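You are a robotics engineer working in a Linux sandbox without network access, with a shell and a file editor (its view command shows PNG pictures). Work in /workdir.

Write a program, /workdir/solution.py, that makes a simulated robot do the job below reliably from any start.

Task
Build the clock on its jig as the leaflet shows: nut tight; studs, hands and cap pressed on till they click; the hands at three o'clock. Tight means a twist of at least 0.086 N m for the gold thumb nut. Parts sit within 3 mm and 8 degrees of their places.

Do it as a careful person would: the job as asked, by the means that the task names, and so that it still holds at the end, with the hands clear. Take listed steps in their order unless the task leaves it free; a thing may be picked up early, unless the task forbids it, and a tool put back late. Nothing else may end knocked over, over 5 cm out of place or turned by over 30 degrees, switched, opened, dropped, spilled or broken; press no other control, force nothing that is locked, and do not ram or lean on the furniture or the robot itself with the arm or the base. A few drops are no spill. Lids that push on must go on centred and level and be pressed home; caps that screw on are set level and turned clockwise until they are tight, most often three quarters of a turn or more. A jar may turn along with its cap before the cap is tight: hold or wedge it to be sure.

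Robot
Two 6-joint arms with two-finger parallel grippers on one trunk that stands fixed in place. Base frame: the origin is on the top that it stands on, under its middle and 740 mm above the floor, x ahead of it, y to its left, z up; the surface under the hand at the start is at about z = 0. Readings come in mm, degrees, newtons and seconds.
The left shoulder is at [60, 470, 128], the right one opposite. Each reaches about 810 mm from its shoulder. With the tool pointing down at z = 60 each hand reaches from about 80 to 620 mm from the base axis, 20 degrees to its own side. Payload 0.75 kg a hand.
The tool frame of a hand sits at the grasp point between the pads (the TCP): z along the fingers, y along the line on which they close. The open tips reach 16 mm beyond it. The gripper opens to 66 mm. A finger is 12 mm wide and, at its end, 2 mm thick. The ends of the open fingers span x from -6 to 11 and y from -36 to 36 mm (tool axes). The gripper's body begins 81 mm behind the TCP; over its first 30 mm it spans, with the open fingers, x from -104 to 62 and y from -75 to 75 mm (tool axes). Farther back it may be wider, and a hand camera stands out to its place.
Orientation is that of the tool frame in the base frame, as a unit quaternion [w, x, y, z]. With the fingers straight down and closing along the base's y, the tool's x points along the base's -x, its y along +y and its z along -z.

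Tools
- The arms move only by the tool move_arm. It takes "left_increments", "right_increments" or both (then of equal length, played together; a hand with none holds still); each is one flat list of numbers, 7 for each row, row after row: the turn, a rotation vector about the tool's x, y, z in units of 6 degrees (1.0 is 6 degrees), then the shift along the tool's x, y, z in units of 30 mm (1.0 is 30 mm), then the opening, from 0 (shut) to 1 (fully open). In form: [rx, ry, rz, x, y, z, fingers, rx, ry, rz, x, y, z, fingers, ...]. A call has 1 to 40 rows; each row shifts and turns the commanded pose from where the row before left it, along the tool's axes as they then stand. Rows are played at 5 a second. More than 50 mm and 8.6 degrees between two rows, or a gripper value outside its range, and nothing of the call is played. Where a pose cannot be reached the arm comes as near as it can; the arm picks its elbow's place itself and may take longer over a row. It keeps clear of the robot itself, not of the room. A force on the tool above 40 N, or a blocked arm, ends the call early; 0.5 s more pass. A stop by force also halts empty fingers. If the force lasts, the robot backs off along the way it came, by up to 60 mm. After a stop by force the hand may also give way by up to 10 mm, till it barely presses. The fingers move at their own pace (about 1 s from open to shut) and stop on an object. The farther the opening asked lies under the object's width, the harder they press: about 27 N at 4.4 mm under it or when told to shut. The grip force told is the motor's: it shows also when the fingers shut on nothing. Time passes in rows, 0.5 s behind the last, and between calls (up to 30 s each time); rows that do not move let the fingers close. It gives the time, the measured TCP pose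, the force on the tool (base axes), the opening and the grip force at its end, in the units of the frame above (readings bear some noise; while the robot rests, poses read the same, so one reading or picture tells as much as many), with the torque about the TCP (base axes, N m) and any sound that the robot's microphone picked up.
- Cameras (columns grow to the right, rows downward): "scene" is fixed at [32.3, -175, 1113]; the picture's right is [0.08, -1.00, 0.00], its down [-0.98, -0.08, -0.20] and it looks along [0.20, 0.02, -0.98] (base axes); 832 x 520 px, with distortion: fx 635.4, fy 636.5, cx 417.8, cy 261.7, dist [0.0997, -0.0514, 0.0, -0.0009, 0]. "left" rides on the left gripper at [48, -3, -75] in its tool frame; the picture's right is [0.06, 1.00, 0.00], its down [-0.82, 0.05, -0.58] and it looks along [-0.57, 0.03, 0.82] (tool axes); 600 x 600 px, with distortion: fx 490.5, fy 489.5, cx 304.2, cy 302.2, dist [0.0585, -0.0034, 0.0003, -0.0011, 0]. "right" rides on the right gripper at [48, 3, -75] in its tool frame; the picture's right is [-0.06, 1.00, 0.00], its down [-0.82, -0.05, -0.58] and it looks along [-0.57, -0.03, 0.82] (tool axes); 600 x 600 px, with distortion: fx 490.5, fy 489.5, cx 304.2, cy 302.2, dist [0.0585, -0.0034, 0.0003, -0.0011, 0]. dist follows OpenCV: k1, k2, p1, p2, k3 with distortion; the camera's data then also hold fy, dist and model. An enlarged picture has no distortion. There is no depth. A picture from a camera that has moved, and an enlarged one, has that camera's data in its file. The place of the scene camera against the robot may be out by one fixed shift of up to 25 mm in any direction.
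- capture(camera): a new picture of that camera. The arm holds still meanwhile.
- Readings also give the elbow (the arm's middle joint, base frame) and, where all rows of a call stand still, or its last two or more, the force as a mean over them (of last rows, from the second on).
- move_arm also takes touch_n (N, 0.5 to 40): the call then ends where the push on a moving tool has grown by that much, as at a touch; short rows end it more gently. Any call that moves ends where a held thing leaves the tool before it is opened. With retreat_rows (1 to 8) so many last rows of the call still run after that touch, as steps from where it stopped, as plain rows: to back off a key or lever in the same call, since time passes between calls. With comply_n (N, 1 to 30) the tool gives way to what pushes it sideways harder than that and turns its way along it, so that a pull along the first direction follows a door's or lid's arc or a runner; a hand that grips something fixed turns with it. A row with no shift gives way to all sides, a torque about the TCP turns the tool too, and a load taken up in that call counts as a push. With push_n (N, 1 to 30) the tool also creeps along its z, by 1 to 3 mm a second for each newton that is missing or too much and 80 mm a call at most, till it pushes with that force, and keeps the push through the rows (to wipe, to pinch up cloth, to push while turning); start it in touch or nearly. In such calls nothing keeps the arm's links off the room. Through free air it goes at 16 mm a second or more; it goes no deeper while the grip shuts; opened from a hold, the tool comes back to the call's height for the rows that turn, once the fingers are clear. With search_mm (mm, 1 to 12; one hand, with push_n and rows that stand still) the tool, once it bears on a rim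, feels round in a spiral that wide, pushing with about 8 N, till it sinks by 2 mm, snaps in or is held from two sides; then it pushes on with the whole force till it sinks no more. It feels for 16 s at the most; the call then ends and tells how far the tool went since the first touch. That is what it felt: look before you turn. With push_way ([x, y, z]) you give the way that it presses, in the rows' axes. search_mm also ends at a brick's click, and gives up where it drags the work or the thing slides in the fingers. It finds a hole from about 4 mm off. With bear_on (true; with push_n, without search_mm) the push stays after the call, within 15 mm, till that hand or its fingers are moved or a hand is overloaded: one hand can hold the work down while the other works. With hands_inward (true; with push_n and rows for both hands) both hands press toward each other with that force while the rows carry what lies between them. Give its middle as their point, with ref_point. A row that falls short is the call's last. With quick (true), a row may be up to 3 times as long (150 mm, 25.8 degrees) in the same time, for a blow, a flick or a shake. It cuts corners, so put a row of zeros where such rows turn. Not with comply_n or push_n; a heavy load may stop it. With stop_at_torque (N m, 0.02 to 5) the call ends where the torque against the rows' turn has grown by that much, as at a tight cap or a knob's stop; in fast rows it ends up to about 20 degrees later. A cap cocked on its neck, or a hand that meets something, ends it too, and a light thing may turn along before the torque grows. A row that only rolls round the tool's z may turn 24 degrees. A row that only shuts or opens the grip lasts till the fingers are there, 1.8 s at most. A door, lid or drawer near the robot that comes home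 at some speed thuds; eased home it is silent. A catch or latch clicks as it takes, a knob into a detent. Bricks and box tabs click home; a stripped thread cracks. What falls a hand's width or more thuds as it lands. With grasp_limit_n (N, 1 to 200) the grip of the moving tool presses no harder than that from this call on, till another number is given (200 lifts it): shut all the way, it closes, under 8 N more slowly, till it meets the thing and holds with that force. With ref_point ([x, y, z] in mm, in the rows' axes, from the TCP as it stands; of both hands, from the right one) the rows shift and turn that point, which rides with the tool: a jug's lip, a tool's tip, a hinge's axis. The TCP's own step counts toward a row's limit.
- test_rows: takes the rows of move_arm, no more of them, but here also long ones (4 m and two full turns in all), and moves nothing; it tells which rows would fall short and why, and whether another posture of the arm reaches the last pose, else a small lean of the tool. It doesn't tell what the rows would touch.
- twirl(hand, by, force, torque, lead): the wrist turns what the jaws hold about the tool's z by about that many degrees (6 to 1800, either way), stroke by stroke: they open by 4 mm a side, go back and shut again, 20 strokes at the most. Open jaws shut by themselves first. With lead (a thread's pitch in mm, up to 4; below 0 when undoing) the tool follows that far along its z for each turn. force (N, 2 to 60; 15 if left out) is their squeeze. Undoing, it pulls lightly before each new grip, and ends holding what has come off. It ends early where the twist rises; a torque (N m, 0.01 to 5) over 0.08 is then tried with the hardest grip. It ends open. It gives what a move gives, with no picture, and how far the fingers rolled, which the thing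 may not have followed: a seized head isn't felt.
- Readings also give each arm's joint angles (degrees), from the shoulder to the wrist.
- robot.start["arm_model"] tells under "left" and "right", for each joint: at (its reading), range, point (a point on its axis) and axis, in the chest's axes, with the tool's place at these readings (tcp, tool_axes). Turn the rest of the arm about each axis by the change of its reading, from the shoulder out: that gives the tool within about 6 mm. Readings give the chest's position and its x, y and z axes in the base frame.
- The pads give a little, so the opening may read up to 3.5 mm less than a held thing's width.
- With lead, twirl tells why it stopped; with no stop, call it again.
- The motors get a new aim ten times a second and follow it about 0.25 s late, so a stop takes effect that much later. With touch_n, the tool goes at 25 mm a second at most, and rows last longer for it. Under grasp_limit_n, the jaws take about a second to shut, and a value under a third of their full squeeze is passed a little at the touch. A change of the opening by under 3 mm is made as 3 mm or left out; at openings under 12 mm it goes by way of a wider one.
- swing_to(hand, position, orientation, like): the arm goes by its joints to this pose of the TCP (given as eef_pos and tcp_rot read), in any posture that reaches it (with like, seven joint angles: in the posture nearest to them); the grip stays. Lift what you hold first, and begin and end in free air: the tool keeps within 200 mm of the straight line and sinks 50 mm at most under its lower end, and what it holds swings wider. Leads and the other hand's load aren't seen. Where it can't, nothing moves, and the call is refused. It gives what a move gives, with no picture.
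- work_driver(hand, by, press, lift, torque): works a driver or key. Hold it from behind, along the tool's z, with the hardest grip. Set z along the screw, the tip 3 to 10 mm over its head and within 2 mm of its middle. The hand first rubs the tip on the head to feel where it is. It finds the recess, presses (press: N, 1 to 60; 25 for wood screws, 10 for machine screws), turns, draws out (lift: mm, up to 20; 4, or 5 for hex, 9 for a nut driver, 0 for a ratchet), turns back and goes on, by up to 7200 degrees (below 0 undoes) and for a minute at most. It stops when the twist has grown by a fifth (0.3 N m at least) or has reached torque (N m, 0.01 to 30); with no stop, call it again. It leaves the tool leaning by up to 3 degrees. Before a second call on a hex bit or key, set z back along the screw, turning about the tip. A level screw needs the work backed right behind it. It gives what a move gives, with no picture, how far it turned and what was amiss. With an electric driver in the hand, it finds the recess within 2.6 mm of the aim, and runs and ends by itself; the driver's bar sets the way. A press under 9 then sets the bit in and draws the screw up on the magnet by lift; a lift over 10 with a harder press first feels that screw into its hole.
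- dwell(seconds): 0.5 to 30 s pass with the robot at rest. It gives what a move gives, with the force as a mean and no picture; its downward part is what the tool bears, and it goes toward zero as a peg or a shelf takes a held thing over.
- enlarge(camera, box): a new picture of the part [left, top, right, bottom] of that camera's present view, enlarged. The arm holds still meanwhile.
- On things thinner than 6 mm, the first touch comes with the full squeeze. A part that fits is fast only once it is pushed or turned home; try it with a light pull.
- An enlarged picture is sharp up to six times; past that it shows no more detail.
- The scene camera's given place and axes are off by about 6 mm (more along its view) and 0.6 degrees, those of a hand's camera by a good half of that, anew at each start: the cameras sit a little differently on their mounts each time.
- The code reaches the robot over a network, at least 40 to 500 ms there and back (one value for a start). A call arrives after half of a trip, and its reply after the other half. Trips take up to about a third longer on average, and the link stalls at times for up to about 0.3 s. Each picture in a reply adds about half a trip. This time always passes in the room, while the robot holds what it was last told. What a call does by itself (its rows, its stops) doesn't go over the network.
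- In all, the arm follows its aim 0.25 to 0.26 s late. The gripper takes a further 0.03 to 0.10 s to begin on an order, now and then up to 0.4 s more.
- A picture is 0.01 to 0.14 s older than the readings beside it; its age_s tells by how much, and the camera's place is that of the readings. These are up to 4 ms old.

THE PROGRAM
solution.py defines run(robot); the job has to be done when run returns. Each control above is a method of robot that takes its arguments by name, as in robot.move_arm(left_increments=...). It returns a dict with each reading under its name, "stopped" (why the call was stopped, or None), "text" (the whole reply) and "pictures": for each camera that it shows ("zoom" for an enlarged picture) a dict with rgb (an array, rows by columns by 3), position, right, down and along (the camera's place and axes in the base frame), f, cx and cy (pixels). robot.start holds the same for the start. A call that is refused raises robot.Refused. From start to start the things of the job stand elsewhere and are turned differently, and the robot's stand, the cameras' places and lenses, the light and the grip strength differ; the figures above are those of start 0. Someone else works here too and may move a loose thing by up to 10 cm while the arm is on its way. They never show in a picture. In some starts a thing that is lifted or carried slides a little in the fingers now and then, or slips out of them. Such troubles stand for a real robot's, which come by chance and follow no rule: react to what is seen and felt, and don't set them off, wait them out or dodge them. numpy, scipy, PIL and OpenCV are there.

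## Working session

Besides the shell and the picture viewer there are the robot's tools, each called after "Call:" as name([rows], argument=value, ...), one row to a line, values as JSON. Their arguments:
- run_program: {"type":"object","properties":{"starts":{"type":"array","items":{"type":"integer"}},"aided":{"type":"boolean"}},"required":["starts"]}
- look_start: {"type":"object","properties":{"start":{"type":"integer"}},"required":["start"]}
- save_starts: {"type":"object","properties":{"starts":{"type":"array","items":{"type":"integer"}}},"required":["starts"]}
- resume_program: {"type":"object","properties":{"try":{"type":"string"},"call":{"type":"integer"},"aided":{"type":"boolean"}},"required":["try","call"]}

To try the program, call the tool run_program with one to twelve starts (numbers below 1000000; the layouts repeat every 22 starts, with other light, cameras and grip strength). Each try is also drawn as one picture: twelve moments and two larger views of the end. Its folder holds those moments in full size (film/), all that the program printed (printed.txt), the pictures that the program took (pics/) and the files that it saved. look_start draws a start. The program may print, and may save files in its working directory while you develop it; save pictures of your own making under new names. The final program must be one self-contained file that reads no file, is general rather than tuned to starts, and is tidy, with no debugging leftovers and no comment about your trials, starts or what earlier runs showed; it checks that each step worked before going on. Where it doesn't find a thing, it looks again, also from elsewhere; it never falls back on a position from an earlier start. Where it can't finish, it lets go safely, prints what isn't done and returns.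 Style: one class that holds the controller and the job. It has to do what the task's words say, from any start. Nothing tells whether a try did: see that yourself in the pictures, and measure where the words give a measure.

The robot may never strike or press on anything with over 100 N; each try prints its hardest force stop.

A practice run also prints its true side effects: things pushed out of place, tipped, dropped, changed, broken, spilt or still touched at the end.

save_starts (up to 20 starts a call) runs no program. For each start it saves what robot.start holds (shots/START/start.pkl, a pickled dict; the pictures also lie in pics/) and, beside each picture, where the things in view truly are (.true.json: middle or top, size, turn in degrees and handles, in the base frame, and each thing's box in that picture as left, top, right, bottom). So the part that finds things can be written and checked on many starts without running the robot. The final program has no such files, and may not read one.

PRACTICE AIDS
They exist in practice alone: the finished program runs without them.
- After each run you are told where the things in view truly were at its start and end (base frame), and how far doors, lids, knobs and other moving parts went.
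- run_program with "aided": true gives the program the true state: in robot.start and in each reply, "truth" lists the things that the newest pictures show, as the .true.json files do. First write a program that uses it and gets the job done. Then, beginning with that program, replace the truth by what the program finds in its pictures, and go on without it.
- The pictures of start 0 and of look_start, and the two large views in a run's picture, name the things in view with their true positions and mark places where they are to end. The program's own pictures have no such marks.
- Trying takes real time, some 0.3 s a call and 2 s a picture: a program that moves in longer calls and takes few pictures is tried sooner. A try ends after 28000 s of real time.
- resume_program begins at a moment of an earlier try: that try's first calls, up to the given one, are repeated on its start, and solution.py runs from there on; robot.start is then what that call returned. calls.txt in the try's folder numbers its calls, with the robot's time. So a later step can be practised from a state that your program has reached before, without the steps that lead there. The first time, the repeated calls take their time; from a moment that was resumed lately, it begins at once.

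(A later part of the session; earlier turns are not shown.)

```bash
cd /workdir && cat src/c_vision.py
```

```text
# ------------------------------------------------------------------------------------- pictures

def new_view(picture):
    left, _, right = np.linalg.svd(np.array([picture["right"], picture["down"], picture["along"]], float).T)
    image = cv2.GaussianBlur(picture["rgb"].astype(np.float32), (0, 0), 0.9)
    image *= 170 / max(np.percentile(image, 95), 85)
    warmth = 60 * np.log((image[..., 0] + 15) / (image[..., 2] + 15))       # hardly changed by shadows
    return SimpleNamespace(
        image=np.dstack([image, warmth]), camera=pose(left @ right, picture["position"]),
        focal=np.array([picture["f"], picture.get("fy", picture["f"])]), centre=np.array([picture["cx"], picture["cy"]]),
        lens=np.array(picture.get("dist", np.zeros(5)), float), hidden=np.zeros(image.shape[:2], np.uint8))


def pixels(view, points):
    """Where points, given in the camera's frame, show."""
    depth = np.maximum(points[..., 2], 1)
    x, y = points[..., 0] / depth, points[..., 1] / depth
    k1, k2, p1, p2 = view.lens[:4]
    r2 = np.minimum(x * x + y * y, 1)
    k = 1 + k1 * r2 + k2 * r2 * r2
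    return np.stack([x * k + 2 * p1 * x * y + p2 * (r2 + 2 * x * x),
                     y * k + p1 * (r2 + 2 * y * y) + 2 * p2 * x * y], -1) * view.focal + view.centre


def sample(image, at):
    at = at.astype(np.float32)
    return cv2.remap(image, at[..., 0], at[..., 1], cv2.INTER_LINEAR, borderMode=cv2.BORDER_REPLICATE)


def in_sight(view, at):
    inside = (at > 3).all(1) & (at < np.array(view.hidden.shape[::-1]) - 4).all(1)
    return inside & (sample(view.hidden, at[None])[0] == 0)


def hide(view, points, margin=5):
    """Leaves the hull of some points, given in the camera's frame, out of all later fits."""
    hull = cv2.convexHull(np.round(np.clip(pixels(view, points), -5000, 5000)).astype(np.int32))
    cv2.fillPoly(view.hidden, [hull], 255)
    cv2.polylines(view.hidden, [hull], True, 255, 2 * margin)


def from_above(view, low, high, grain):
    """The view as a camera in the same place would have it that looks straight down on the bench
    between the corners low and high, with grain mm to a pixel."""
    eye = view.camera[:3, 3]
    x, y = np.meshgrid(np.arange(high[0], low[0], -grain), np.arange(high[1], low[1], -grain), indexing="ij")
    at = pixels(view, apply(inv(view.camera), np.stack([x, y, 0 * x], -1)))
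    outside = ((at < 1) | (at > np.array(view.hidden.shape[::-1]) - 2)).any(2)
    return SimpleNamespace(
        image=sample(view.image, at), camera=pose(rz(-90) @ rx(180), eye), focal=np.full(2, eye[2] / grain),
        centre=np.array([high[1] - eye[1], high[0] - eye[0]]) / grain, lens=np.zeros(5),
        hidden=np.maximum(sample(view.hidden, at), 255 * outside.astype(np.uint8)))


def drawn(view, T, outline):
    """Pixels and normals of an outline whose frame is at T in the camera's frame."""
    at = pixels(view, apply(T, outline[:, :3]))
    along = pixels(view, apply(T, outline[:, :3] + 0.05 * outline[:, 3:6])) - at
    return at, along[:, ::-1] * (-1, 1) / (norm(along, axis=1)[:, None] + 1e-12)


def pixel_rates(view, locate, x, outline):
    """How the outline's pixels change with each element of x: points by 2 by elements."""
    at = [pixels(view, apply(locate(x + step), outline[:, :3])) for step in np.vstack([0 * x, 1e-3 * np.eye(len(x))])]
    return np.stack(at[1:] - at[0], -1) / 1e-3


def slopes(view, stride):
    """The colour gradients of a view at a coarser grain, evened out in strength."""
    image = cv2.GaussianBlur(view.image, (0, 0), 0.6 * stride)[::stride, ::stride]
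    slope = np.concatenate([cv2.Sobel(image, -1, 1, 0), cv2.Sobel(image, -1, 0, 1)], 2) / 8
    slope /= np.sqrt((slope ** 2).sum(2, keepdims=True) / 3 + 16)
    return (slope * (view.hidden[::stride, ::stride, None] == 0)).astype(np.float32)


def match_map(slope, at, normals, colours, reach):
    """How well an outline matches at every shift of up to reach pixels."""
    at = np.round(at).astype(int)
    use = (at >= -reach).all(1) & (at < np.array(slope.shape[1::-1]) + reach).all(1)
    if not use.any():
        return np.zeros((2 * reach + 1, 2 * reach + 1), np.float32)
    at, weights = at[use], (normals[use, :, None] * colours[use, None]).reshape(-1, 8)
    low, high = at.min(0), at.max(0) + 1
    stamp = np.zeros((high[1] - low[1], high[0] - low[0], 8), np.float32)
    np.add.at(stamp, (at[:, 1] - low[1], at[:, 0] - low[0]), weights)
    area = np.zeros((stamp.shape[0] + 2 * reach, stamp.shape[1] + 2 * reach, 8), np.float32)
    first = np.maximum(low - reach, 0)
    piece = slope[first[1]:high[1] + reach, first[0]:high[0] + reach]
    x, y = first - low + reach
    area[y:y + piece.shape[0], x:x + piece.shape[1]] = piece
    return sum(cv2.matchTemplate(area[..., k:k + 4].copy(), stamp[..., k:k + 4].copy(), cv2.TM_CCORR) for k in (0, 4))


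def rough_steps(view, shape, locate, prior, most=3):
    """The likeliest steps within the prior, by a search over shifts and the main other changes of the outline."""
    zero = np.zeros(len(prior))
    outline = shape(inv(locate(zero))[:3, 3])
    seen = in_sight(view, drawn(view, locate(zero), outline)[0])
    if seen.sum() < 8 or not outline[:, 6:].any():
        return [], 8
    root = np.linalg.cholesky(prior)
    rates = pixel_rates(view, locate, zero, outline[seen]) @ root
    common = rates.mean(0)
    reach = 3 * np.linalg.svd(common)[1][0]
    if reach < 5:
        return [], 5
    to_step = np.linalg.pinv(common, 1e-3)
    rest = (rates @ (np.eye(len(prior)) - to_step @ common)).reshape(-1, len(prior)) / np.sqrt(seen.sum())
    _, sizes, modes = np.linalg.svd(rest, full_matrices=False)
    stride = 3 if reach > 40 else 2
    slope, reach = slopes(view, stride), int(min(reach, 150) / stride) + 1
    counts = [min(int(size / stride * 1.5 + 0.3), limit) for size, limit in zip(sizes, (4, 2, 1))]
    found = []
    for amounts in itertools.product(*(np.arange(-n, n + 1) * 2.5 / (n + 0.5) for n in counts)):
        step = np.array(amounts) @ modes[:3]
        scores = match_map(slope, *(a / b for a, b in zip(drawn(view, locate(root @ step), outline), (stride, 1))),
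                           outline[:, 6:], reach)
        _, score, _, where = cv2.minMaxLoc(scores)
        found.append((score, root @ (step + to_step @ (np.array(where) - reach) * stride)))
    found.sort(key=lambda entry: -entry[0])
    return [step for _, step in found[:most]], 2 * stride + 1


def edge_offsets(view, at, normals, colours, reach):
    """How far along its normal the nearest fitting edge lies from each point, and whether there is one."""
    pitch = max(0.5, reach / 12)
    way = np.arange(-reach - 2 * pitch, reach + 2.1 * pitch, pitch)
    across = at[:, None] + normals[:, None] * way[:, None]
    profile = sum(sample(view.image, across + side * normals[:, None, ::-1] * (1, -1)) for side in (-1.5, 0, 1.5)) / 3
    slope = (profile[:, 2:] - profile[:, :-2]) / (2 * pitch)
    strength = np.where(colours.any(1)[:, None], (slope * colours[:, None]).sum(2), np.sqrt((slope[..., :3] ** 2).mean(2)))
    before, here, after, way = strength[:, :-2], strength[:, 1:-1], strength[:, 2:], way[2:-2]
    peaks = (here >= before) & (here > after) & (here > 1.8)
    best = np.argmax(peaks * np.sqrt(np.abs(here)) * np.exp(-0.5 * (way / reach) ** 2), 1)
    pick = np.arange(len(at)), best
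    fine = 0.5 * (before - after)[pick] / np.minimum((before - 2 * here + after)[pick], -1e-6)
    return way[best] + pitch * np.clip(fine, -1, 1), peaks[pick]


def refine(view, shape, locate, prior, step, reach):
    """Draws the outline onto the nearest edges.  The share of its points that end on one is the fit's match."""
    stiffness = inv(prior)
    for reach in (reach, reach, 0.7 * reach, 3, 2.5, 2.5):
        outline = shape(inv(locate(step))[:3, 3])
        at, normals = drawn(view, locate(step), outline)
        seen = in_sight(view, at)
        offsets, found = edge_offsets(view, at, normals, outline[:, 6:], reach)
        rates = np.einsum("pi,pik->pk", normals, pixel_rates(view, locate, step, outline))
        change = np.zeros(len(step))
        for width in (reach, reach / 2, reach / 2.5):
            weights = (found & seen) / (1 + ((offsets - rates @ change) / width) ** 2) ** 2
            information = rates.T @ (rates * weights[:, None]) + stiffness
            change = np.linalg.solve(information, rates.T @ (weights * offsets) - stiffness @ step)
        step = step + change
    on_edge = found & seen & (abs(offsets - rates @ change) < 1.2)
    return SimpleNamespace(step=step, covariance=inv(information), match=on_edge.sum() / max(seen.sum(), 16),
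                           surprise=np.sqrt(step @ stiffness @ step), at=at[seen], on_edge=on_edge[seen])


def align(view, shape, locate, prior):
    """Fits a shape to a view.  locate(step) is its pose in the camera's frame, prior the step's covariance."""
    steps, reach = rough_steps(view, shape, locate, prior)
    return max((refine(view, shape, locate, prior, step, reach) for step in [np.zeros(len(prior))] + steps),
               key=lambda fit: fit.on_edge.sum() - fit.surprise ** 2 / 2)


def fit_pose(view, shape, guess, prior):
    """Fits a shape near a guessed pose, in the frame in which the view's camera is given."""
    to_camera = inv(view.camera)
    fit = align(view, shape, lambda step: to_camera @ nudge(guess, step), prior)
    fit.pose = nudge(guess, fit.step)
    return fit


def scan(view, shape, height, low, high, yaws, grain, doubt=0, most=4, lying=np.eye(4)):
    """Fits of the likeliest places of a shape anywhere between the corners low and high, the best first."""
    above = from_above(view, np.subtract(low, 60 * grain), np.add(high, 60 * grain), grain)
    slope, to_camera = slopes(above, 1), inv(above.camera)
    middle, half = np.r_[np.add(low, high) / 2, height], np.subtract(high, low) / 2
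    pitch = grain * (1 - height / above.camera[2, 3])
    reach = int(max(half) / pitch)
    way = (reach - np.arange(2 * reach + 1)) * pitch
    maps = []
    for yaw in yaws:
        T = to_camera @ pose(rz(yaw), middle) @ lying
        outline = shape(inv(T)[:3, 3])
        maps.append(match_map(slope, *drawn(above, T, outline), outline[:, 6:], reach))
    scores, turns = np.max(maps, 0) * np.outer(abs(way) <= half[0], abs(way) <= half[1]), np.argmax(maps, 0)
    fits = []
    for _ in range(most):
        _, score, _, (column, row) = cv2.minMaxLoc(scores)
        cv2.circle(scores, (column, row), 10, 0, -1)
        guess = pose(rz(yaws[turns[row, column]]), middle + (way[row], way[column], 0)) @ lying
        fits.append(fit_pose(view, shape, guess, spread(grain, grain, doubt, 0, 0, 4 * (len(yaws) > 1))))
        fits[-1].score = score / len(outline)
    return sorted(fits, key=lambda fit: -fit.match * fit.score)
```

```bash
cd /workdir && cat src/d_control.py
```

```text
# -------------------------------------------------------------------------------------- the job

class Unfinished(Exception):
    """A step of the job could not be done."""


class Mishap(Exception):
    """Something went wrong that another attempt may put right."""


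class ClockBuilder:
    """The controller and the job."""

    def __init__(self, robot):
        self.robot, self.reply = robot, robot.start
        self.right, self.left = self.new_arm("right", 1), self.new_arm("left", -1)
        doubts = {"right": ARM_DOUBT, "left": ARM_DOUBT, "scene": np.array([15, 15, 18, 0.6, 0.6, 0.6]),
                  **{name: np.zeros(6) for name in THINGS}}
        ends = np.cumsum([len(doubt) for doubt in doubts.values()])
        self.slots = {name: np.arange(end - len(doubt), end) for (name, doubt), end in zip(doubts.items(), ends)}
        self.errors = np.zeros(ends[-1])
        self.covariance = spread(*np.concatenate(list(doubts.values())))
        self.anchors = {}
        self.scene = self.scene_view(robot.start["pictures"]["scene"])
        self.parts = [SimpleNamespace(name=name, on="mat", pose=pose(rz(yaw), place), doubt=1, placed=False, tried=[], turned=0)
                      for name, place, yaw in POCKETS]
        self.stand = None       # the middle of the dial's stand
        self.busy = None        # the big thing that is being handled, which is no obstacle
        self.built = []
        self.sounds = []

    def new_arm(self, name, side):
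        arm = SimpleNamespace(name=name, side=side, opening=OPEN, lag=np.zeros((2, 6)), adrift=False, load=None)
        arm.command = self.reading(arm)
        arm.lens = inv(arm.command) @ new_view(self.reply["pictures"][name]).camera
        arm.lens_doubt = spread(3, 3, 3.5, 0.45, 0.45, 0.45)
        return arm

    # ---------------------------------------------------------------------------------- readings

    def call(self, control, **arguments):
        reply = getattr(self.robot, control)(**arguments)
        self.reply = {**self.reply, **reply}
        self.sounds += re.findall("snap|click|pop|crack", str(reply.get("heard")))
        return reply

    def reading(self, arm):
        w, x, y, z = self.reply[arm.name + "_tcp_rot"]
        return pose(Rotation.from_quat((x, y, z, w)).as_matrix(), self.reply[arm.name + "_eef_pos"])

    def angles(self, arm):
        """The joint angles, made finer by the tool's reading."""
        q = np.delete(self.reply[arm.name + "_joint angles"], 2)
        J = jacobian(q, arm.side)
        return q + np.linalg.solve(J.T @ J + np.eye(6), J.T @ gap(self.reading(arm), links(q, arm.side)[-1]))

    def width(self, arm):
        return self.reply[arm.name + "_gripper_width"]

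    def tool(self, arm):
        """Where the tool truly is."""
        return nudge(self.reading(arm), arm_error(self.angles(arm), arm.side, self.errors[self.slots[arm.name]]))

    def as_read(self, arm, T):
        """About where the tool is read when it truly is at T."""
        return nudge(T, -arm_error(posture(T, arm.side), arm.side, self.errors[self.slots[arm.name]]))

    def angles_for(self, arm, T, near=np.zeros(6)):
        """What the joints read when the tool truly is at T."""
        q = posture(T, arm.side, near)
        for _ in range(3):
            q = posture(nudge(T, -arm_error(q, arm.side, self.errors[self.slots[arm.name]])), arm.side, q)
        return np.clip(q, JOINT_RANGE[:, 0] + 2, JOINT_RANGE[:, 1] - 2)

    # ------------------------------------------------------------------------------------ moving

    def play(self, arm, path, opening=None, learn=0.5, **options):
        """Leads the joints along a path.  The commands run ahead by what the joints trail them, and what is
        left over at the end is learnt for each way of each joint."""
        arm.opening = arm.opening if opening is None else opening
        start = last = self.angles(arm)
        rows = []
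        for q in path:
            way = np.clip((q - last) / 0.05, -1, 1)
            shares = np.array([1 + way, 1 - way]) / 2
            aim, last = links(q + trail(q, arm.side, way) + (shares * arm.lag).sum(0), arm.side)[-1], q
            step = gap(aim, arm.command)
            count = int(max(norm(step[:3]) / 49, norm(step[3:]) / 8.5)) + 1
            for _ in range(count):
                axes = arm.command[:3, :3].T
                rows.append(np.r_[axes @ step[3:] / count / 6, axes @ step[:3] / count / 30, arm.opening / OPEN])
                arm.command = nudge(arm.command, step / count)
        stopped = False
        while rows and not stopped:
            self.call("move_arm", **{arm.name + "_increments": np.ravel(rows[:40]).tolist()}, **options)
            stopped, rows = bool(self.reply["stopped"]) or "out of reach" in self.reply["text"], rows[40:]
        q = self.angles(arm)
        arm.lag *= np.exp(-abs(q - start)[:3].max() / 60)
        if stopped:
            self.halted(arm)
        else:
            arm.lag += learn * shares * np.clip(last - q, -0.5, 0.5)
        self.loosen(arm, q - start)
        self.check_grip(arm)
        return not stopped

    def halted(self, arm):
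        """After a stop the arm is held where it is, by a command that is only roughly known."""
        q = self.angles(arm)
        down = np.sign(trail(q, arm.side, 0))
        arm.command, arm.adrift = links(q + down * np.maximum(down * trail(q, arm.side, -down), 0), arm.side)[-1], True

    def check_grip(self, arm):
        if arm.load and self.width(arm) < 0.5 * arm.load.width:
            arm.load = None
            raise Mishap("it slipped out of the fingers")

    def loosen(self, arm, turned):
        """What is known of the joints' play fades as they turn."""
        slots = self.slots[arm.name][-6:]
        kept = np.exp(-(abs(turned) + 0.2 * abs(turned).max()) / 30)
        self.errors[slots] *= kept
        self.covariance[slots] *= kept[:, None]
        self.covariance[:, slots] *= kept
        self.covariance[slots, slots] += (1 - kept ** 2) * PLAY ** 2

    def straight(self, arm, start, goal, near, pace):
        step = gap(goal, start)
        count = int(max(norm(step[:3]) / pace, norm(step[3:]) / min(pace / 2, 7.5))) + 1
        path = [near]
        for k in range(count):
            path.append(self.angles_for(arm, nudge(start, step * (k + 1) / count), path[-1]))
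        return path[1:]

    def move(self, arm, goal, pace=15, **options):
        """Moves in a straight line, by pace mm a row."""
        return self.play(arm, self.straight(arm, self.tool(arm), goal, self.angles(arm), pace), **options)

    def settle(self, arm, goal, within=0.5, tries=6):
        """Corrects the tool's place by the first three joints till it is within a distance of the goal."""
        for _ in range(tries):
            off, q = tips_of(goal) - tips_of(self.tool(arm)), self.angles(arm)
            if norm(gap(goal, self.tool(arm))[3:]) > 1.2 or norm(off) > 8:
                self.move(arm, goal, 8)
            elif norm(off * (1, 1, 0.6)) > within:
                self.play(arm, [q + np.r_[np.linalg.solve(jacobian(q, arm.side)[:3, :3], off), 0, 0, 0]])
            else:
                break

    def swing(self, arm, goal):
        """Goes to a pose given outright, after which the commanded pose is known."""
        x, y, z, w = Rotation.from_matrix(goal[:3, :3]).as_quat()
        like = np.insert(posture(goal, arm.side, self.angles(arm)), 2, 0)
        try:
            self.call("swing_to", hand=arm.name, position=goal[:3, 3].tolist(), orientation=[w, x, y, z], like=like.tolist())
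        except self.robot.Refused:
            return
        arm.command, arm.adrift = goal, False
        if self.reply["stopped"]:
            self.halted(arm)

    def fingers(self, arm, opening, **options):
        arm.opening = opening
        self.call("move_arm", **{arm.name + "_increments": [0] * 6 + [opening / OPEN]}, **options)
        return self.width(arm)

    def travel(self, arm, goal, height=105, opening=None, pace=40):
        """Goes up till the fingers are above a height, across by the joints, and down."""
        width = max(self.width(arm), opening or 0)
        for _ in range(3):
            start, q = self.tool(arm), self.angles(arm)
            routes = []
            for level in height + np.array([0, 30, 70, 130]):
                up, over = (self.aloft(arm, T, level - lowest(T, width)) for T in (start, goal))
                first, last = self.angles_for(arm, up, q), self.angles_for(arm, over, posture(goal, arm.side))
                across = self.sweep(arm, first, last, level, width, pace)
                ends = min(self.room(arm, first), self.room(arm, last), 15)
                routes.append((min(self.room(arm, at) for at in across) - ends, up, across, over))
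                if routes[-1][0] > -3:
                    break
            _, up, across, over = max(routes, key=lambda route: route[0])
            rise = self.straight(arm, start, up, q, 0.7 * pace) if up[2, 3] > start[2, 3] + 1 else []
            if arm.adrift:
                self.play(arm, rise or [q], learn=0)
                self.swing(arm, arm.command)
                rise = []
            if self.play(arm, rise + across + self.straight(arm, over, goal, across[-1], 0.5 * pace), opening, 0):
                return
            height = lowest(self.tool(arm), width) + 30
        raise Unfinished("the %s arm was stopped on its way" % arm.name)

    def aloft(self, arm, T, rise):
        """The tool raised, and also farther out where it would come too near the arm's foot."""
        def lifted(slant, rise):
            return shift(*rz(heading(T[:3, 3] - shoulder(arm.side))) @ (slant, 0, 1) * max(rise, 0)) @ T

        return lifted(max((0, 0.3, 0.6), key=lambda slant: min(
            self.ease(arm, lifted(slant, rise)), 3 * from_foot(self.as_read(arm, lifted(slant, 20)), arm.side), 15)), rise)

    def sweep(self, arm, first, last, level, width, pace):
        """Rows from one posture to another along which the fingers stay above a level."""
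        fine = np.linspace(first, last, 21)
        tools = [links(q, arm.side)[-1] for q in fine]
        steps = np.array([gap(A, B) for A, B in zip(tools[1:], tools)])
        rows = np.r_[0, np.cumsum(np.max([norm(steps[:, :3], axis=1) / pace, norm(steps[:, 3:], axis=1) / 7.7,
                                          np.full(20, abs(last - first).max() / 20 / 10)], 0))]
        level = min(level, lowest(tools[0], width), lowest(tools[-1], width))
        path = []
        for share in np.interp(np.linspace(0, rows[-1], int(rows[-1]) + 2)[1:], rows, np.linspace(0, 1, 21)):
            q = first + share * (last - first)
            q[1] += max(level - lowest(links(q, arm.side)[-1], width), 0) / min(jacobian(q, arm.side)[2, 1], -2)
            path.append(q)
        return path

    def room(self, arm, q):
        """The least distance of the arm from the things around it and from the ends of its joints."""
        at, radii = arm_balls(q + self.errors[self.slots[arm.name][:6]], arm.side)
        jig, dial, movement = (self.where(name)[:3, 3] for name in ("jig", "dial", "movement"))
        x, y, z = (at - (jig[0], jig[1], 0)).T
        other = self.left if arm is self.right else self.right
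        leaflets = np.maximum((158 - x) * 0.85 + z * 0.53, np.minimum(abs(y + 5) - 222, 480 - y))
        distances = [z + 3, y + 402, 380 - x, leaflets, from_block(at, shift(jig[0], jig[1] + 600), 165, 255, 18),
                     from_post(at, np.zeros(2), 22, 2000), from_post(at, np.zeros(2), 50, 70),
                     from_post(at, jig, 88, 54), from_post(at, jig, 4, 86), from_block(at, self.where("jig"), 95, 95, 8),
                     from_block(at, self.where("mat"), 145, 100, 28), from_post(at, self.stand, 36, STAND_Z + 2),
                     from_post(at, shoulder(other.side), 105, 450)]
        if self.busy != "dial":
            distances.append(from_post(at, dial, DIAL_R, dial[2] + DIAL_H))
        if self.busy != "movement":
            distances += [from_post(at, movement, 45, movement[2] + CASE_H), from_post(at, movement, 4, movement[2] + SHAFT_TOP)]
        return min((np.min(distances, 0) - radii).min(), from_itself(q, arm.side),
                   2 * np.minimum(q - JOINT_RANGE[:, 0], JOINT_RANGE[:, 1] - q).min())

    def ease(self, arm, *tools):
        """How well the arm can take these tool poses; below 0 it can't."""
        postures = [posture(self.as_read(arm, T), arm.side) for T in tools]
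        return min(min(self.room(arm, q), 2 * (abs(q[4]) - 8), q[2] - 32, 25) for q in postures)

    # ------------------------------------------------------------------------------------ seeing

    def where(self, name, errors=None):
        return nudge(self.anchors[name], (self.errors if errors is None else errors)[self.slots[name]])

    def believe(self, name, T, *doubts):
        """Forgets where a thing was, and takes it to be near T."""
        slots = self.slots[name]
        self.anchors[name], self.errors[slots] = T, 0
        self.covariance[slots], self.covariance[:, slots] = 0, 0
        self.doubt(name, *doubts)

    def doubt(self, name, *doubts):
        self.covariance[np.ix_(self.slots[name], self.slots[name])] += spread(*doubts)

    def mounted(self, picture, source, mount):
        view = new_view(picture)
        given = view.camera
        view.source, view.mount = source, lambda errors: mount(given, errors[self.slots[source]])
        view.camera = view.mount(self.errors)
        return view

    def scene_view(self, picture):
        return self.mounted(picture, "scene", nudge)

    def overlook(self, point=None, radius=0):
        """A picture of the scene camera: all of it, or enlarged around a point."""
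        if point is None:
            return self.scene_view(self.call("capture", camera="scene")["pictures"]["scene"])
        seen = apply(inv(self.scene.mount(self.errors)), point)
        size = np.array(self.scene.hidden.shape[::-1])
        half = size * np.clip(radius * self.scene.focal[0] / seen[2] / size[1], 1 / 12, 1 / 2)
        middle = np.clip(pixels(self.scene, seen), half, size - half)
        box = [int(round(edge)) for edge in np.r_[middle - half, middle + half]]
        return self.scene_view(self.call("enlarge", camera="scene", box=box)["pictures"]["zoom"])

    def look(self, arm):
        """A picture of the hand's camera, with the fingers left out."""
        reading, q, lens = self.reading(arm), self.angles(arm), arm.lens
        view = self.mounted(self.call("capture", camera=arm.name)["pictures"][arm.name], arm.name,
                            lambda _, errors: nudge(reading, arm_error(q, arm.side, errors)) @ lens)
        for side in (1, -1):
            hide(view, apply(inv(lens), finger_corners(self.width(arm), side)))
        if arm.load and arm.load.hulls:
            self.check_load(arm, view)
        return view

    def check_load(self, arm, view):
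        """Finds how the held thing lies in the fingers, and leaves it out of the view."""
        def fitted(roll, shifts, tilts, rolls):
            prior = spread(shifts, 0.25, shifts / 2, 0.3, 0, 0.3) + np.outer(tilt, tilt) * tilts ** 2 + np.outer(spin, spin) * rolls ** 2
            return fit_pose(view, load.shape, load.pose @ pose(rz(roll)), prior)

        load, view.camera = arm.load, arm.lens
        tilt = np.r_[np.radians(np.cross((0, 1, 0), load.pose[:3, 3] - (0, 0, TIP - 3))), 0, 1, 0]
        spin = np.r_[0, 0, 0, load.pose[:3, 2]] * load.turns
        best = still = fitted(0, 0.35, 1, 1.5)
        for roll in (0, 16, -16, 32, -32, 48, -48) if load.turns else (0,):
            if best.match > (0.73 if roll else 0.85):
                break
            slid = fitted(roll, 2.5, 6 if load.turns else 1.5, 5)
            if slid.match > max(still.match + 0.15, best.match, 0.55):
                best = slid
        say('  load m%.2f' % still.match, still.step.round(1), 'm%.2f' % best.match, gap(best.pose, load.pose).round(1), roll, 'SLID' * (best is not still))
        if best.match > 0.5:
            load.pose = best.pose
        for hull in load.hulls:
            hide(view, apply(inv(arm.lens) @ load.pose, hull))
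        view.camera = view.mount(self.errors)

    def observe(self, view, name, least=0.45):
        """Fits a thing to a view and learns from the fit where it is and how the camera's carrier errs."""
        def seen(errors):
            return inv(view.mount(errors)) @ self.where(name, errors)

        def fitted(covariance):
            prior = (rates @ covariance @ rates.T + spread(0.12, 0.12, 0.12, 0.15, 0.15, 0.1)
                     + 0.003 ** 2 * np.outer(*[np.r_[guess[:3, 3], 0, 0, 0]] * 2))
            return align(view, self.shape_of(name), lambda step: nudge(guess, step), prior), prior

        guess, rates = seen(self.errors), np.zeros((6, len(self.errors)))
        for slot in np.r_[self.slots[view.source], self.slots[name]]:
            rates[:, slot] = gap(seen(self.errors + 0.01 * (np.arange(len(self.errors)) == slot)), guess) / 0.01
        fit, prior = fitted(self.covariance)
        if view.source != "scene" and (fit.match < 0.6 or fit.surprise > 5):    # the arm may err more than was thought
            wider = self.covariance.copy()
            wider[np.ix_(*[self.slots[view.source]] * 2)] += spread(*0.3 * ARM_DOUBT)
            second = fitted(wider)
            if second[0].on_edge.sum() > 30 and second[0].match > (0.7 if fit.surprise > 5 else max(0.65, fit.match + 0.2)):
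                say('WIDER', fit.match, fit.surprise)
                (fit, prior), self.covariance = second, wider
        if fit.match < least or fit.surprise > 7:
            return False
        gain = self.covariance @ rates.T @ inv(prior)
        change = gain @ fit.step
        self.errors += gain @ (gap(nudge(guess, fit.step), seen(self.errors + change)) + rates @ change)
        self.covariance -= gain @ (prior - fit.covariance) @ gain.T
        self.covariance = (self.covariance + self.covariance.T) / 2
        view.camera = view.mount(self.errors)
        return True

    def calibrate(self, arm):
        """Finds where the hand's camera sits from how the fingers show in it."""
        for opening in (OPEN, 14, 36):
            width = self.fingers(arm, opening)
            view = new_view(self.call("capture", camera=arm.name)["pictures"][arm.name])
            fit = align(view, lambda eye: finger_outline(width), lambda step: inv(nudge(arm.lens, step)), arm.lens_doubt)
            if fit.match > 0.5:
                arm.lens, arm.lens_doubt = nudge(arm.lens, fit.step), fit.covariance + spread(0.1, 0.1, 0.3, 0, 0, 0)
```

```bash
cd /workdir && sed -n 1,330p src/e_job.py
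```

```text
    # ------------------------------------------------------------------------------------ survey

    def shape_of(self, name):
        """What there is to be seen of one of the big things by now."""
        parts = [part for part in self.parts if part.on == name]
        if name == "mat":
            return joined([mat_shape] + [placed(part.pose, part_shape(part.name, True, 12)) for part in parts])
        if name == "dial":
            return covered(dial_shape, [(apply(part.pose, (0, 0, z)), KINDS[part.name].radius + 1.5)
                                        for part in parts for z in (0.1, KINDS[part.name].height)])
        if name == "movement":
            return nested_movement_shape if self.where(name)[2, 3] > NEST_Z / 2 else movement_shape
        return jig_shape

    def closer(self, name):
        """Fits a thing to an enlarged picture of the scene camera, and gives that picture if it fits."""
        view = self.overlook(self.where(name)[:3, 3], THINGS[name].radius)
        if not self.observe(view, name, THINGS[name].match):
            return None
        if name == "movement":
            self.find_hanger(view)
        return view

    def search(self, name):
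        """Seeks a thing all over the bench."""
        view, thing, fits = self.overlook(), THINGS[name], []
        for height in thing.heights:
            self.believe(name, shift(z=height), *np.zeros(6))
            fits += [(fit, height) for fit in scan(view, self.shape_of(name), height, (80, -580), (680, 280), thing.yaws, 2, 10)
                     if fit.match > 0.4 and (name != "movement" or (height > 0) == (norm((fit.pose - self.nest())[:2, 3]) < 50))]
        for fit, height in sorted(fits, key=lambda entry: -entry[0].match * entry[0].score):
            known = self.errors.copy(), self.covariance.copy()
            self.believe(name, pose(fit.pose[:3, :3], (*fit.pose[:2, 3], height)), 30, 30, 0, 0, 0, 4)
            if self.observe(view, name, 0.4):
                self.doubt(name, *((1, 1, 3, height / 10, height / 10, 1) if name == "movement" else (1, 1, 0, 0, 0, 1)))
                close = self.closer(name)
                if close:
                    return close
            self.errors, self.covariance = known
        return None

    def find(self, name):
        """Finds one of the big things, if need be with the arms moved aside, and gives a close picture of it."""
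        view = self.search(name)
        for place in ASIDES:
            if not view:
                for arm in (self.right, self.left):
                    self.swing(arm, self.aside(arm, place))
                view = self.search(name)
        if not view:
            raise Unfinished("the %s was not found" % name)
        return view

    def find_hanger(self, view):
        """The movement's case is square, so its hanger tells which way round it lies."""
        def contrast(turned):
            T = inv(view.camera) @ self.where("movement") @ pose(rz(turned))
            on, *beside = (sample(view.image[..., :3], pixels(view, apply(T, [[(x, y, 1) for x in range(40, 49) for y in ys]])))[0].mean(0)
                           for ys in ((-7, 7), (14, 16), (-14, -16)))
            return min(abs(np.log(on / off)).mean() + 3 * np.log(on / off) @ (-1, 0, 1) for off in beside)

        self.anchors["movement"] = self.anchors["movement"] @ pose(rz(max((0, 90, 180, 270), key=contrast)))

    def sort_studs(self, view):
        """The four yellowest studs are the gold ones."""
        studs = [part for part in self.parts if KINDS[part.name].peg]
        tops = np.array([apply(inv(view.camera) @ self.place_of(stud), (0, 0, 10)) for stud in studs])
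        red, _, blue, _ = sample(cv2.blur(view.image, (9, 9)), pixels(view, tops)[None])[0].T
        for rank, index in enumerate(np.argsort(blue / (red + 1))):
            studs[index].name = "gold stud" if rank < 4 else "pearl stud"

    def survey(self):
        """Finds the things, then looks at them with each hand from several sides, which shows the arms' errors."""
        for name in ("dial", "jig", "movement"):
            self.find(name)
        self.sort_studs(self.find("mat"))
        self.stand = self.where("dial")[:3, 3]
        for arm in (self.right, self.left):
            self.swing(arm, self.aside(arm, ASIDES[1]))
            self.calibrate(arm)
        for arm, views in ((self.left, (("dial", -60, 0), ("dial", -130, -35), ("jig", -70, -20), ("dial", 0, -35))),
                           (self.right, (("dial", 60, 0), ("dial", 0, -35), ("jig", -40, -35), ("jig", 45, 0)))):
            for name, yaw, lean in views:
                self.travel(arm, backed(tool_at((*self.where(name)[:2, 3], 40), yaw, lean), THINGS[name].radius - 10), opening=OPEN)
                self.observe(self.look(arm), name)
            self.park(arm)

    def take_stock(self):
        """Checks that the big things are where they were, and finds those that are not."""
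        for arm in (self.left, self.right):
            self.park(arm)
        carried = {"dial": ("jig", "movement"), "movement": ("movement",)}
        followers = [name for done in self.built for name in carried.get(done, ())]
        for name in THINGS:
            if name not in followers:
                self.doubt(name, 1, 1, 0, 0, 0, 0.5)
                if not self.closer(name):
                    self.find(name)
        if "jig" in followers:
            self.believe("jig", raised(self.where("dial"), -DIAL_Z), 1, 1, 0, 0, 0, 1)
        if "movement" in followers:
            self.believe("movement", self.nest(), 0.6, 0.6, 0, 0, 0, 1)

    @staticmethod
    def aside(arm, place):
        return tool_at(np.multiply(place, (1, -arm.side, 1)), 20 * arm.side)

    def park(self, arm):
        self.travel(arm, self.aside(arm, ASIDES[0]))

    # ---------------------------------------------------------------------------------- handling

    def grasp(self, arm, place, width, shape, hulls, turns):
        """Shuts the fingers on a thing of that width which lies at a place."""
        held = self.fingers(arm, 0)
        if not width - 4.5 < held < width + 1.5:
            self.fingers(arm, min(held + 14, OPEN))
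            raise Mishap("the fingers missed it")
        arm.load = SimpleNamespace(pose=inv(self.tool(arm)) @ place, origin=place, width=held, shape=shape, hulls=hulls, turns=turns)

    def release(self, arm, opening):
        """Takes the strain out of the arm, then opens the fingers."""
        arm.load = None
        self.play(arm, [self.angles(arm)], learn=0)
        self.fingers(arm, opening)

    def carried(self, arm):
        return self.tool(arm) @ arm.load.pose

    def bring(self, arm, place, pace, **options):
        """Moves the held thing to a place."""
        return self.move(arm, place @ inv(arm.load.pose), pace, **options)

    def put_back(self, arm):
        """Sets what the hand still holds down where it was taken."""
        if arm.load:
            self.travel(arm, raised(arm.load.origin, 25) @ inv(arm.load.pose))
            for height in (16, 12, 8, 0):
                self.bring(arm, raised(arm.load.origin, height), 3, learn=0.5 * (height > 0))
            self.release(arm, min(self.width(arm) + 16, OPEN))
            self.move(arm, self.tool(arm) @ shift(z=-40), 7)

    def clicked(self):
        return self.sounds[-1:] in (["snap"], ["click"])

    def see_work(self, arm, base):
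        view = self.look(arm)
        for name in ("jig", "movement") if base == "movement" else (base,):
            self.observe(view, name)
        return view

    def feel(self, arm, place, radius):
        """Rubs the held thing round a place, out in a spiral and back, under a light push."""
        middle = self.angles_for(arm, place @ inv(arm.load.pose), self.angles(arm))
        J = jacobian(middle, arm.side)
        spiral = [rz(45 * k) @ (radius * np.sin(np.pi * k / 28), 0, 0) for k in range(29)]
        self.play(arm, [middle + np.r_[np.linalg.solve(J[:3, :3], off), 0, 0, 0] - 6 * GIVE * J[2] for off in spiral], learn=0)

    def lower(self, arm, base, aim, entry, until, step, forces=()):
        """Lowers the held thing into its hole or along its shaft, which it meets at the height entry above its
        home, down to the height until.  Where it catches, it is lifted and aimed anew, and then it feels its way in."""
        def height():
            return self.carried(arm)[2, 3] - aim(0)[2, 3]

        def is_below(level):
            return height() < level or self.clicked()

        def sinks():
            before = height()
            efforts = [lambda: self.bring(arm, aside @ aim(before - step), 3, learn=0),
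                       lambda: self.bring(arm, aside @ aim(before - step - 2), 3, learn=0),
                       lambda: self.feel(arm, aside @ aim(height()), min(1 + tries / 2, 2.5)),
                       lambda: self.press(arm, forces)]
            for effort in efforts if tries else efforts[:2]:
                effort()
                say('      off', (self.carried(arm) - aim(0))[:3, 3].round(1), tries, efforts.index(effort))
                if is_below(max(before - 1.2, until)):
                    return True
            return False

        catch = entry
        for tries in range(9):
            aside = shift(*rz(137 * tries) @ (0.7 * np.sqrt(max(tries - 2, 0)), 0, 0))
            self.bring(arm, aside @ aim(catch + 7), 3)
            self.see_work(arm, base)
            for above in (4, 1.5):
                self.bring(arm, aside @ aim(catch + above), 3, learn=0.5 * (catch > entry - 2 or above > 2))
            while not is_below(until) and sinks():
                pass
            if is_below(until + 0.6):
                self.press(arm, forces)
                return
            if entry + 1 < height() < entry + 6:    # it hangs lower in the fingers than the camera can tell
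                sight = arm.load.pose[:3, 3] - arm.lens[:3, 3]
                arm.load.pose[:3, 3] -= sight * (height() - entry) / (self.tool(arm)[2, :3] @ sight)
            catch = height()
        self.bring(arm, aim(entry + 12), 3)
        raise Mishap("it doesn't go on")

    def press(self, arm, forces):
        """Presses down from where the hand rests, harder each time, till there is a click."""
        rest = self.angles(arm)
        for force in forces:
            if self.clicked() or self.reply[arm.name + "_contact_force"][2] > 32:
                break
            self.play(arm, [rest - force * GIVE * jacobian(rest, arm.side)[2]], learn=0)

    # ---------------------------------------------------------------------------------- movement

    def movement_grip(self, yaw, lean):
        level = rz(-yaw_of(self.where("movement")))
        return self.where("movement") @ pose(level) @ tool_at((0, 0, 28), yaw, lean) @ shift(z=3)

    def nest(self, height=0):
        return raised(self.where("jig"), NEST_Z + height)

    def seat_movement(self):
        def merit(option):
            arm, yaw, lean = option
            take = self.movement_grip(yaw, lean)
            return self.ease(arm, take, self.nest() @ inv(self.where("movement")) @ take) + lean / 10

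        self.busy = "movement"
        arm, yaw, lean = max(itertools.product((self.right, self.left), range(-180, 180, 10), (0, -20, -35, -45, -55)), key=merit)
        say('plan', arm.name, yaw, lean, merit((arm, yaw, lean)))
        self.travel(arm, backed(self.movement_grip(yaw, lean), 80), opening=OPEN)
        self.doubt("movement", 2, 2, 2, 0, 0, 2)
        for distance, pace, opening in ((25, 15, OPEN), (6, 6, 30), (0, 3, 30)):
            if not self.observe(self.look(arm), "movement"):
                raise Mishap("it is not where it was")
            self.move(arm, backed(self.movement_grip(yaw, lean), distance), pace, opening=opening)
        self.grasp(arm, self.where("movement"), 8, held_movement_shape, MOVEMENT_HULLS, True)
        try:
            self.move(arm, raised(self.tool(arm), 20))
            self.look(arm)
            self.travel(arm, self.nest(30) @ inv(arm.load.pose), 110)
            self.see_work(arm, "jig")
            if self.ease(arm, self.nest() @ inv(arm.load.pose)) < -3:
                raise Mishap("it has slid too far in the fingers")
            self.lower(arm, "jig", self.nest, NEST_WALL, 2, 3)
            self.release(arm, 30)
        finally:
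            self.put_back(arm)
        self.move(arm, backed(self.tool(arm), 70), opening=OPEN)
        self.believe("movement", self.nest(), 2, 2, 2, 2, 2, 4)
        self.see_work(arm, "movement")
        self.park(arm)
        seen = self.closer("jig") and self.closer("movement")
        off = gap(self.where("movement"), self.nest())
        say('NEST', off)
        if not seen or norm(off[:2]) > 2.5 or off[2] > 4 or norm(off[3:]) > 4:
            raise Mishap("it doesn't lie in its nest")
        self.believe("movement", self.nest(), 0.6, 0.6, 0, 0, 0, 1)

    # -------------------------------------------------------------------------------------- dial

    @staticmethod
    def tipped(side, angle, pivot):
        """The dial with its rim raised at one side, about a line that lies beyond its middle."""
        return pose(rz(side)) @ shift(-pivot) @ pose(ry(-angle)) @ shift(pivot) @ pose(rz(-side))

    @staticmethod
    def rim_grip(side, roll):
        return tool_at(rz(side) @ (DIAL_R - 24, 0, DIAL_H / 2), side + 180, -90, roll)

    def plan_dial(self):
        def merit(option):
            arm, side, roll = option
            take = raised(self.where("dial") @ self.tipped(side, 16, 25) @ self.rim_grip(side, roll), -4)
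            put = raised(self.where("jig"), 62) @ self.tipped(side, 8, 0) @ self.rim_grip(side, roll)
            tools = take, take @ shift(z=-45), put, put @ shift(z=-45)
            return (self.ease(arm, *(raised(T, 14) for T in tools), raised(take, 50), raised(tools[3], 45))
                    + 4 * (15 <= side % 60 <= 45))

        best = max(itertools.product((self.right, self.left), range(0, 360, 5), (90, -90)), key=merit)
        say('plan', best[0].name, best[1:], merit(best))
        return best

    def take_dial(self, arm, side, roll):
        """Takes the dial by its rim; the shutting fingers tip it up on its stand."""
        def grip(out, up):
            dial = self.where("dial") @ shift(*rz(side) @ (out, 0, up)) @ self.tipped(side, 16, 25)
            return dial @ self.rim_grip(side, roll)

        self.travel(arm, grip(40, 45), opening=OPEN)
        for out, up in ((35, 12), (28, -4)):
            if not self.observe(self.look(arm), "dial"):
                raise Mishap("it is not where it was")
            self.move(arm, grip(out, up), 7)
        self.move(arm, grip(0, -4), 6)
        self.move(arm, grip(0, 0), 1, opening=0, learn=0)
        self.grasp(arm, self.tool(arm) @ inv(self.rim_grip(side, roll)), DIAL_H, dial_shape, [], True)
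        self.move(arm, raised(self.tool(arm), 55), 8)
        self.see_dial(arm)
        self.bring(arm, pose(self.carried(arm)[:3, :3], (*self.carried(arm)[:2, 3], 112)) @ self.tipped(side, -10, 0), 10)

    def see_dial(self, arm):
        """Finds how the held dial lies in the fingers."""
        self.believe("dial", self.carried(arm), 3, 3, 3, 3, 3, 3)
        if not self.closer("dial"):
            self.doubt("dial", 15, 15, 0, 0, 0, 8)
            self.closer("dial")
        say('  dial in hand', gap(inv(self.tool(arm)) @ self.where("dial"), arm.load.pose))
        arm.load.pose = inv(self.tool(arm)) @ self.where("dial")

    def thread_dial(self, arm, side):
        """Lowers the dial over the shaft as far as the hand can go, with its notch above the pin."""
        def over(height, angle):
            middle = self.where("movement")[:2, 3] + (rz(137 * tries) @ (1.5 * np.sqrt(max(tries - 1, 0)), 0, 0))[:2]
            return pose(self.where("jig")[:3, :3], (*middle, height)) @ self.tipped(side, angle, 0)

        def sinks_to(height, angle):
            self.bring(arm, over(height, angle), 3, learn=0.5 * (height > 80))
            self.see_dial(arm)
            return self.carried(arm)[2, 3] < height + 6

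        for tries in range(8):
            self.bring(arm, over(108, 5), 6 if tries else 20)
            self.see_dial(arm)
            if all(sinks_to(*stage) for stage in ((97, 5), (91, 5), (82, 5), (74, 5), (67, 6), (63, 6.3), (60, 6.7))):
                break
        for _ in range(2):
            if (abs(gap(self.carried(arm), over(59, 6.7)))[[2, 5]] > (3, 0.4)).any():
                sinks_to(59.5, 6.7)

    def dial_is_home(self):
        if not self.closer("dial"):
            raise Mishap("it is not on the jig")
        off = gap(self.where("dial"), raised(self.where("jig"), DIAL_Z))
```

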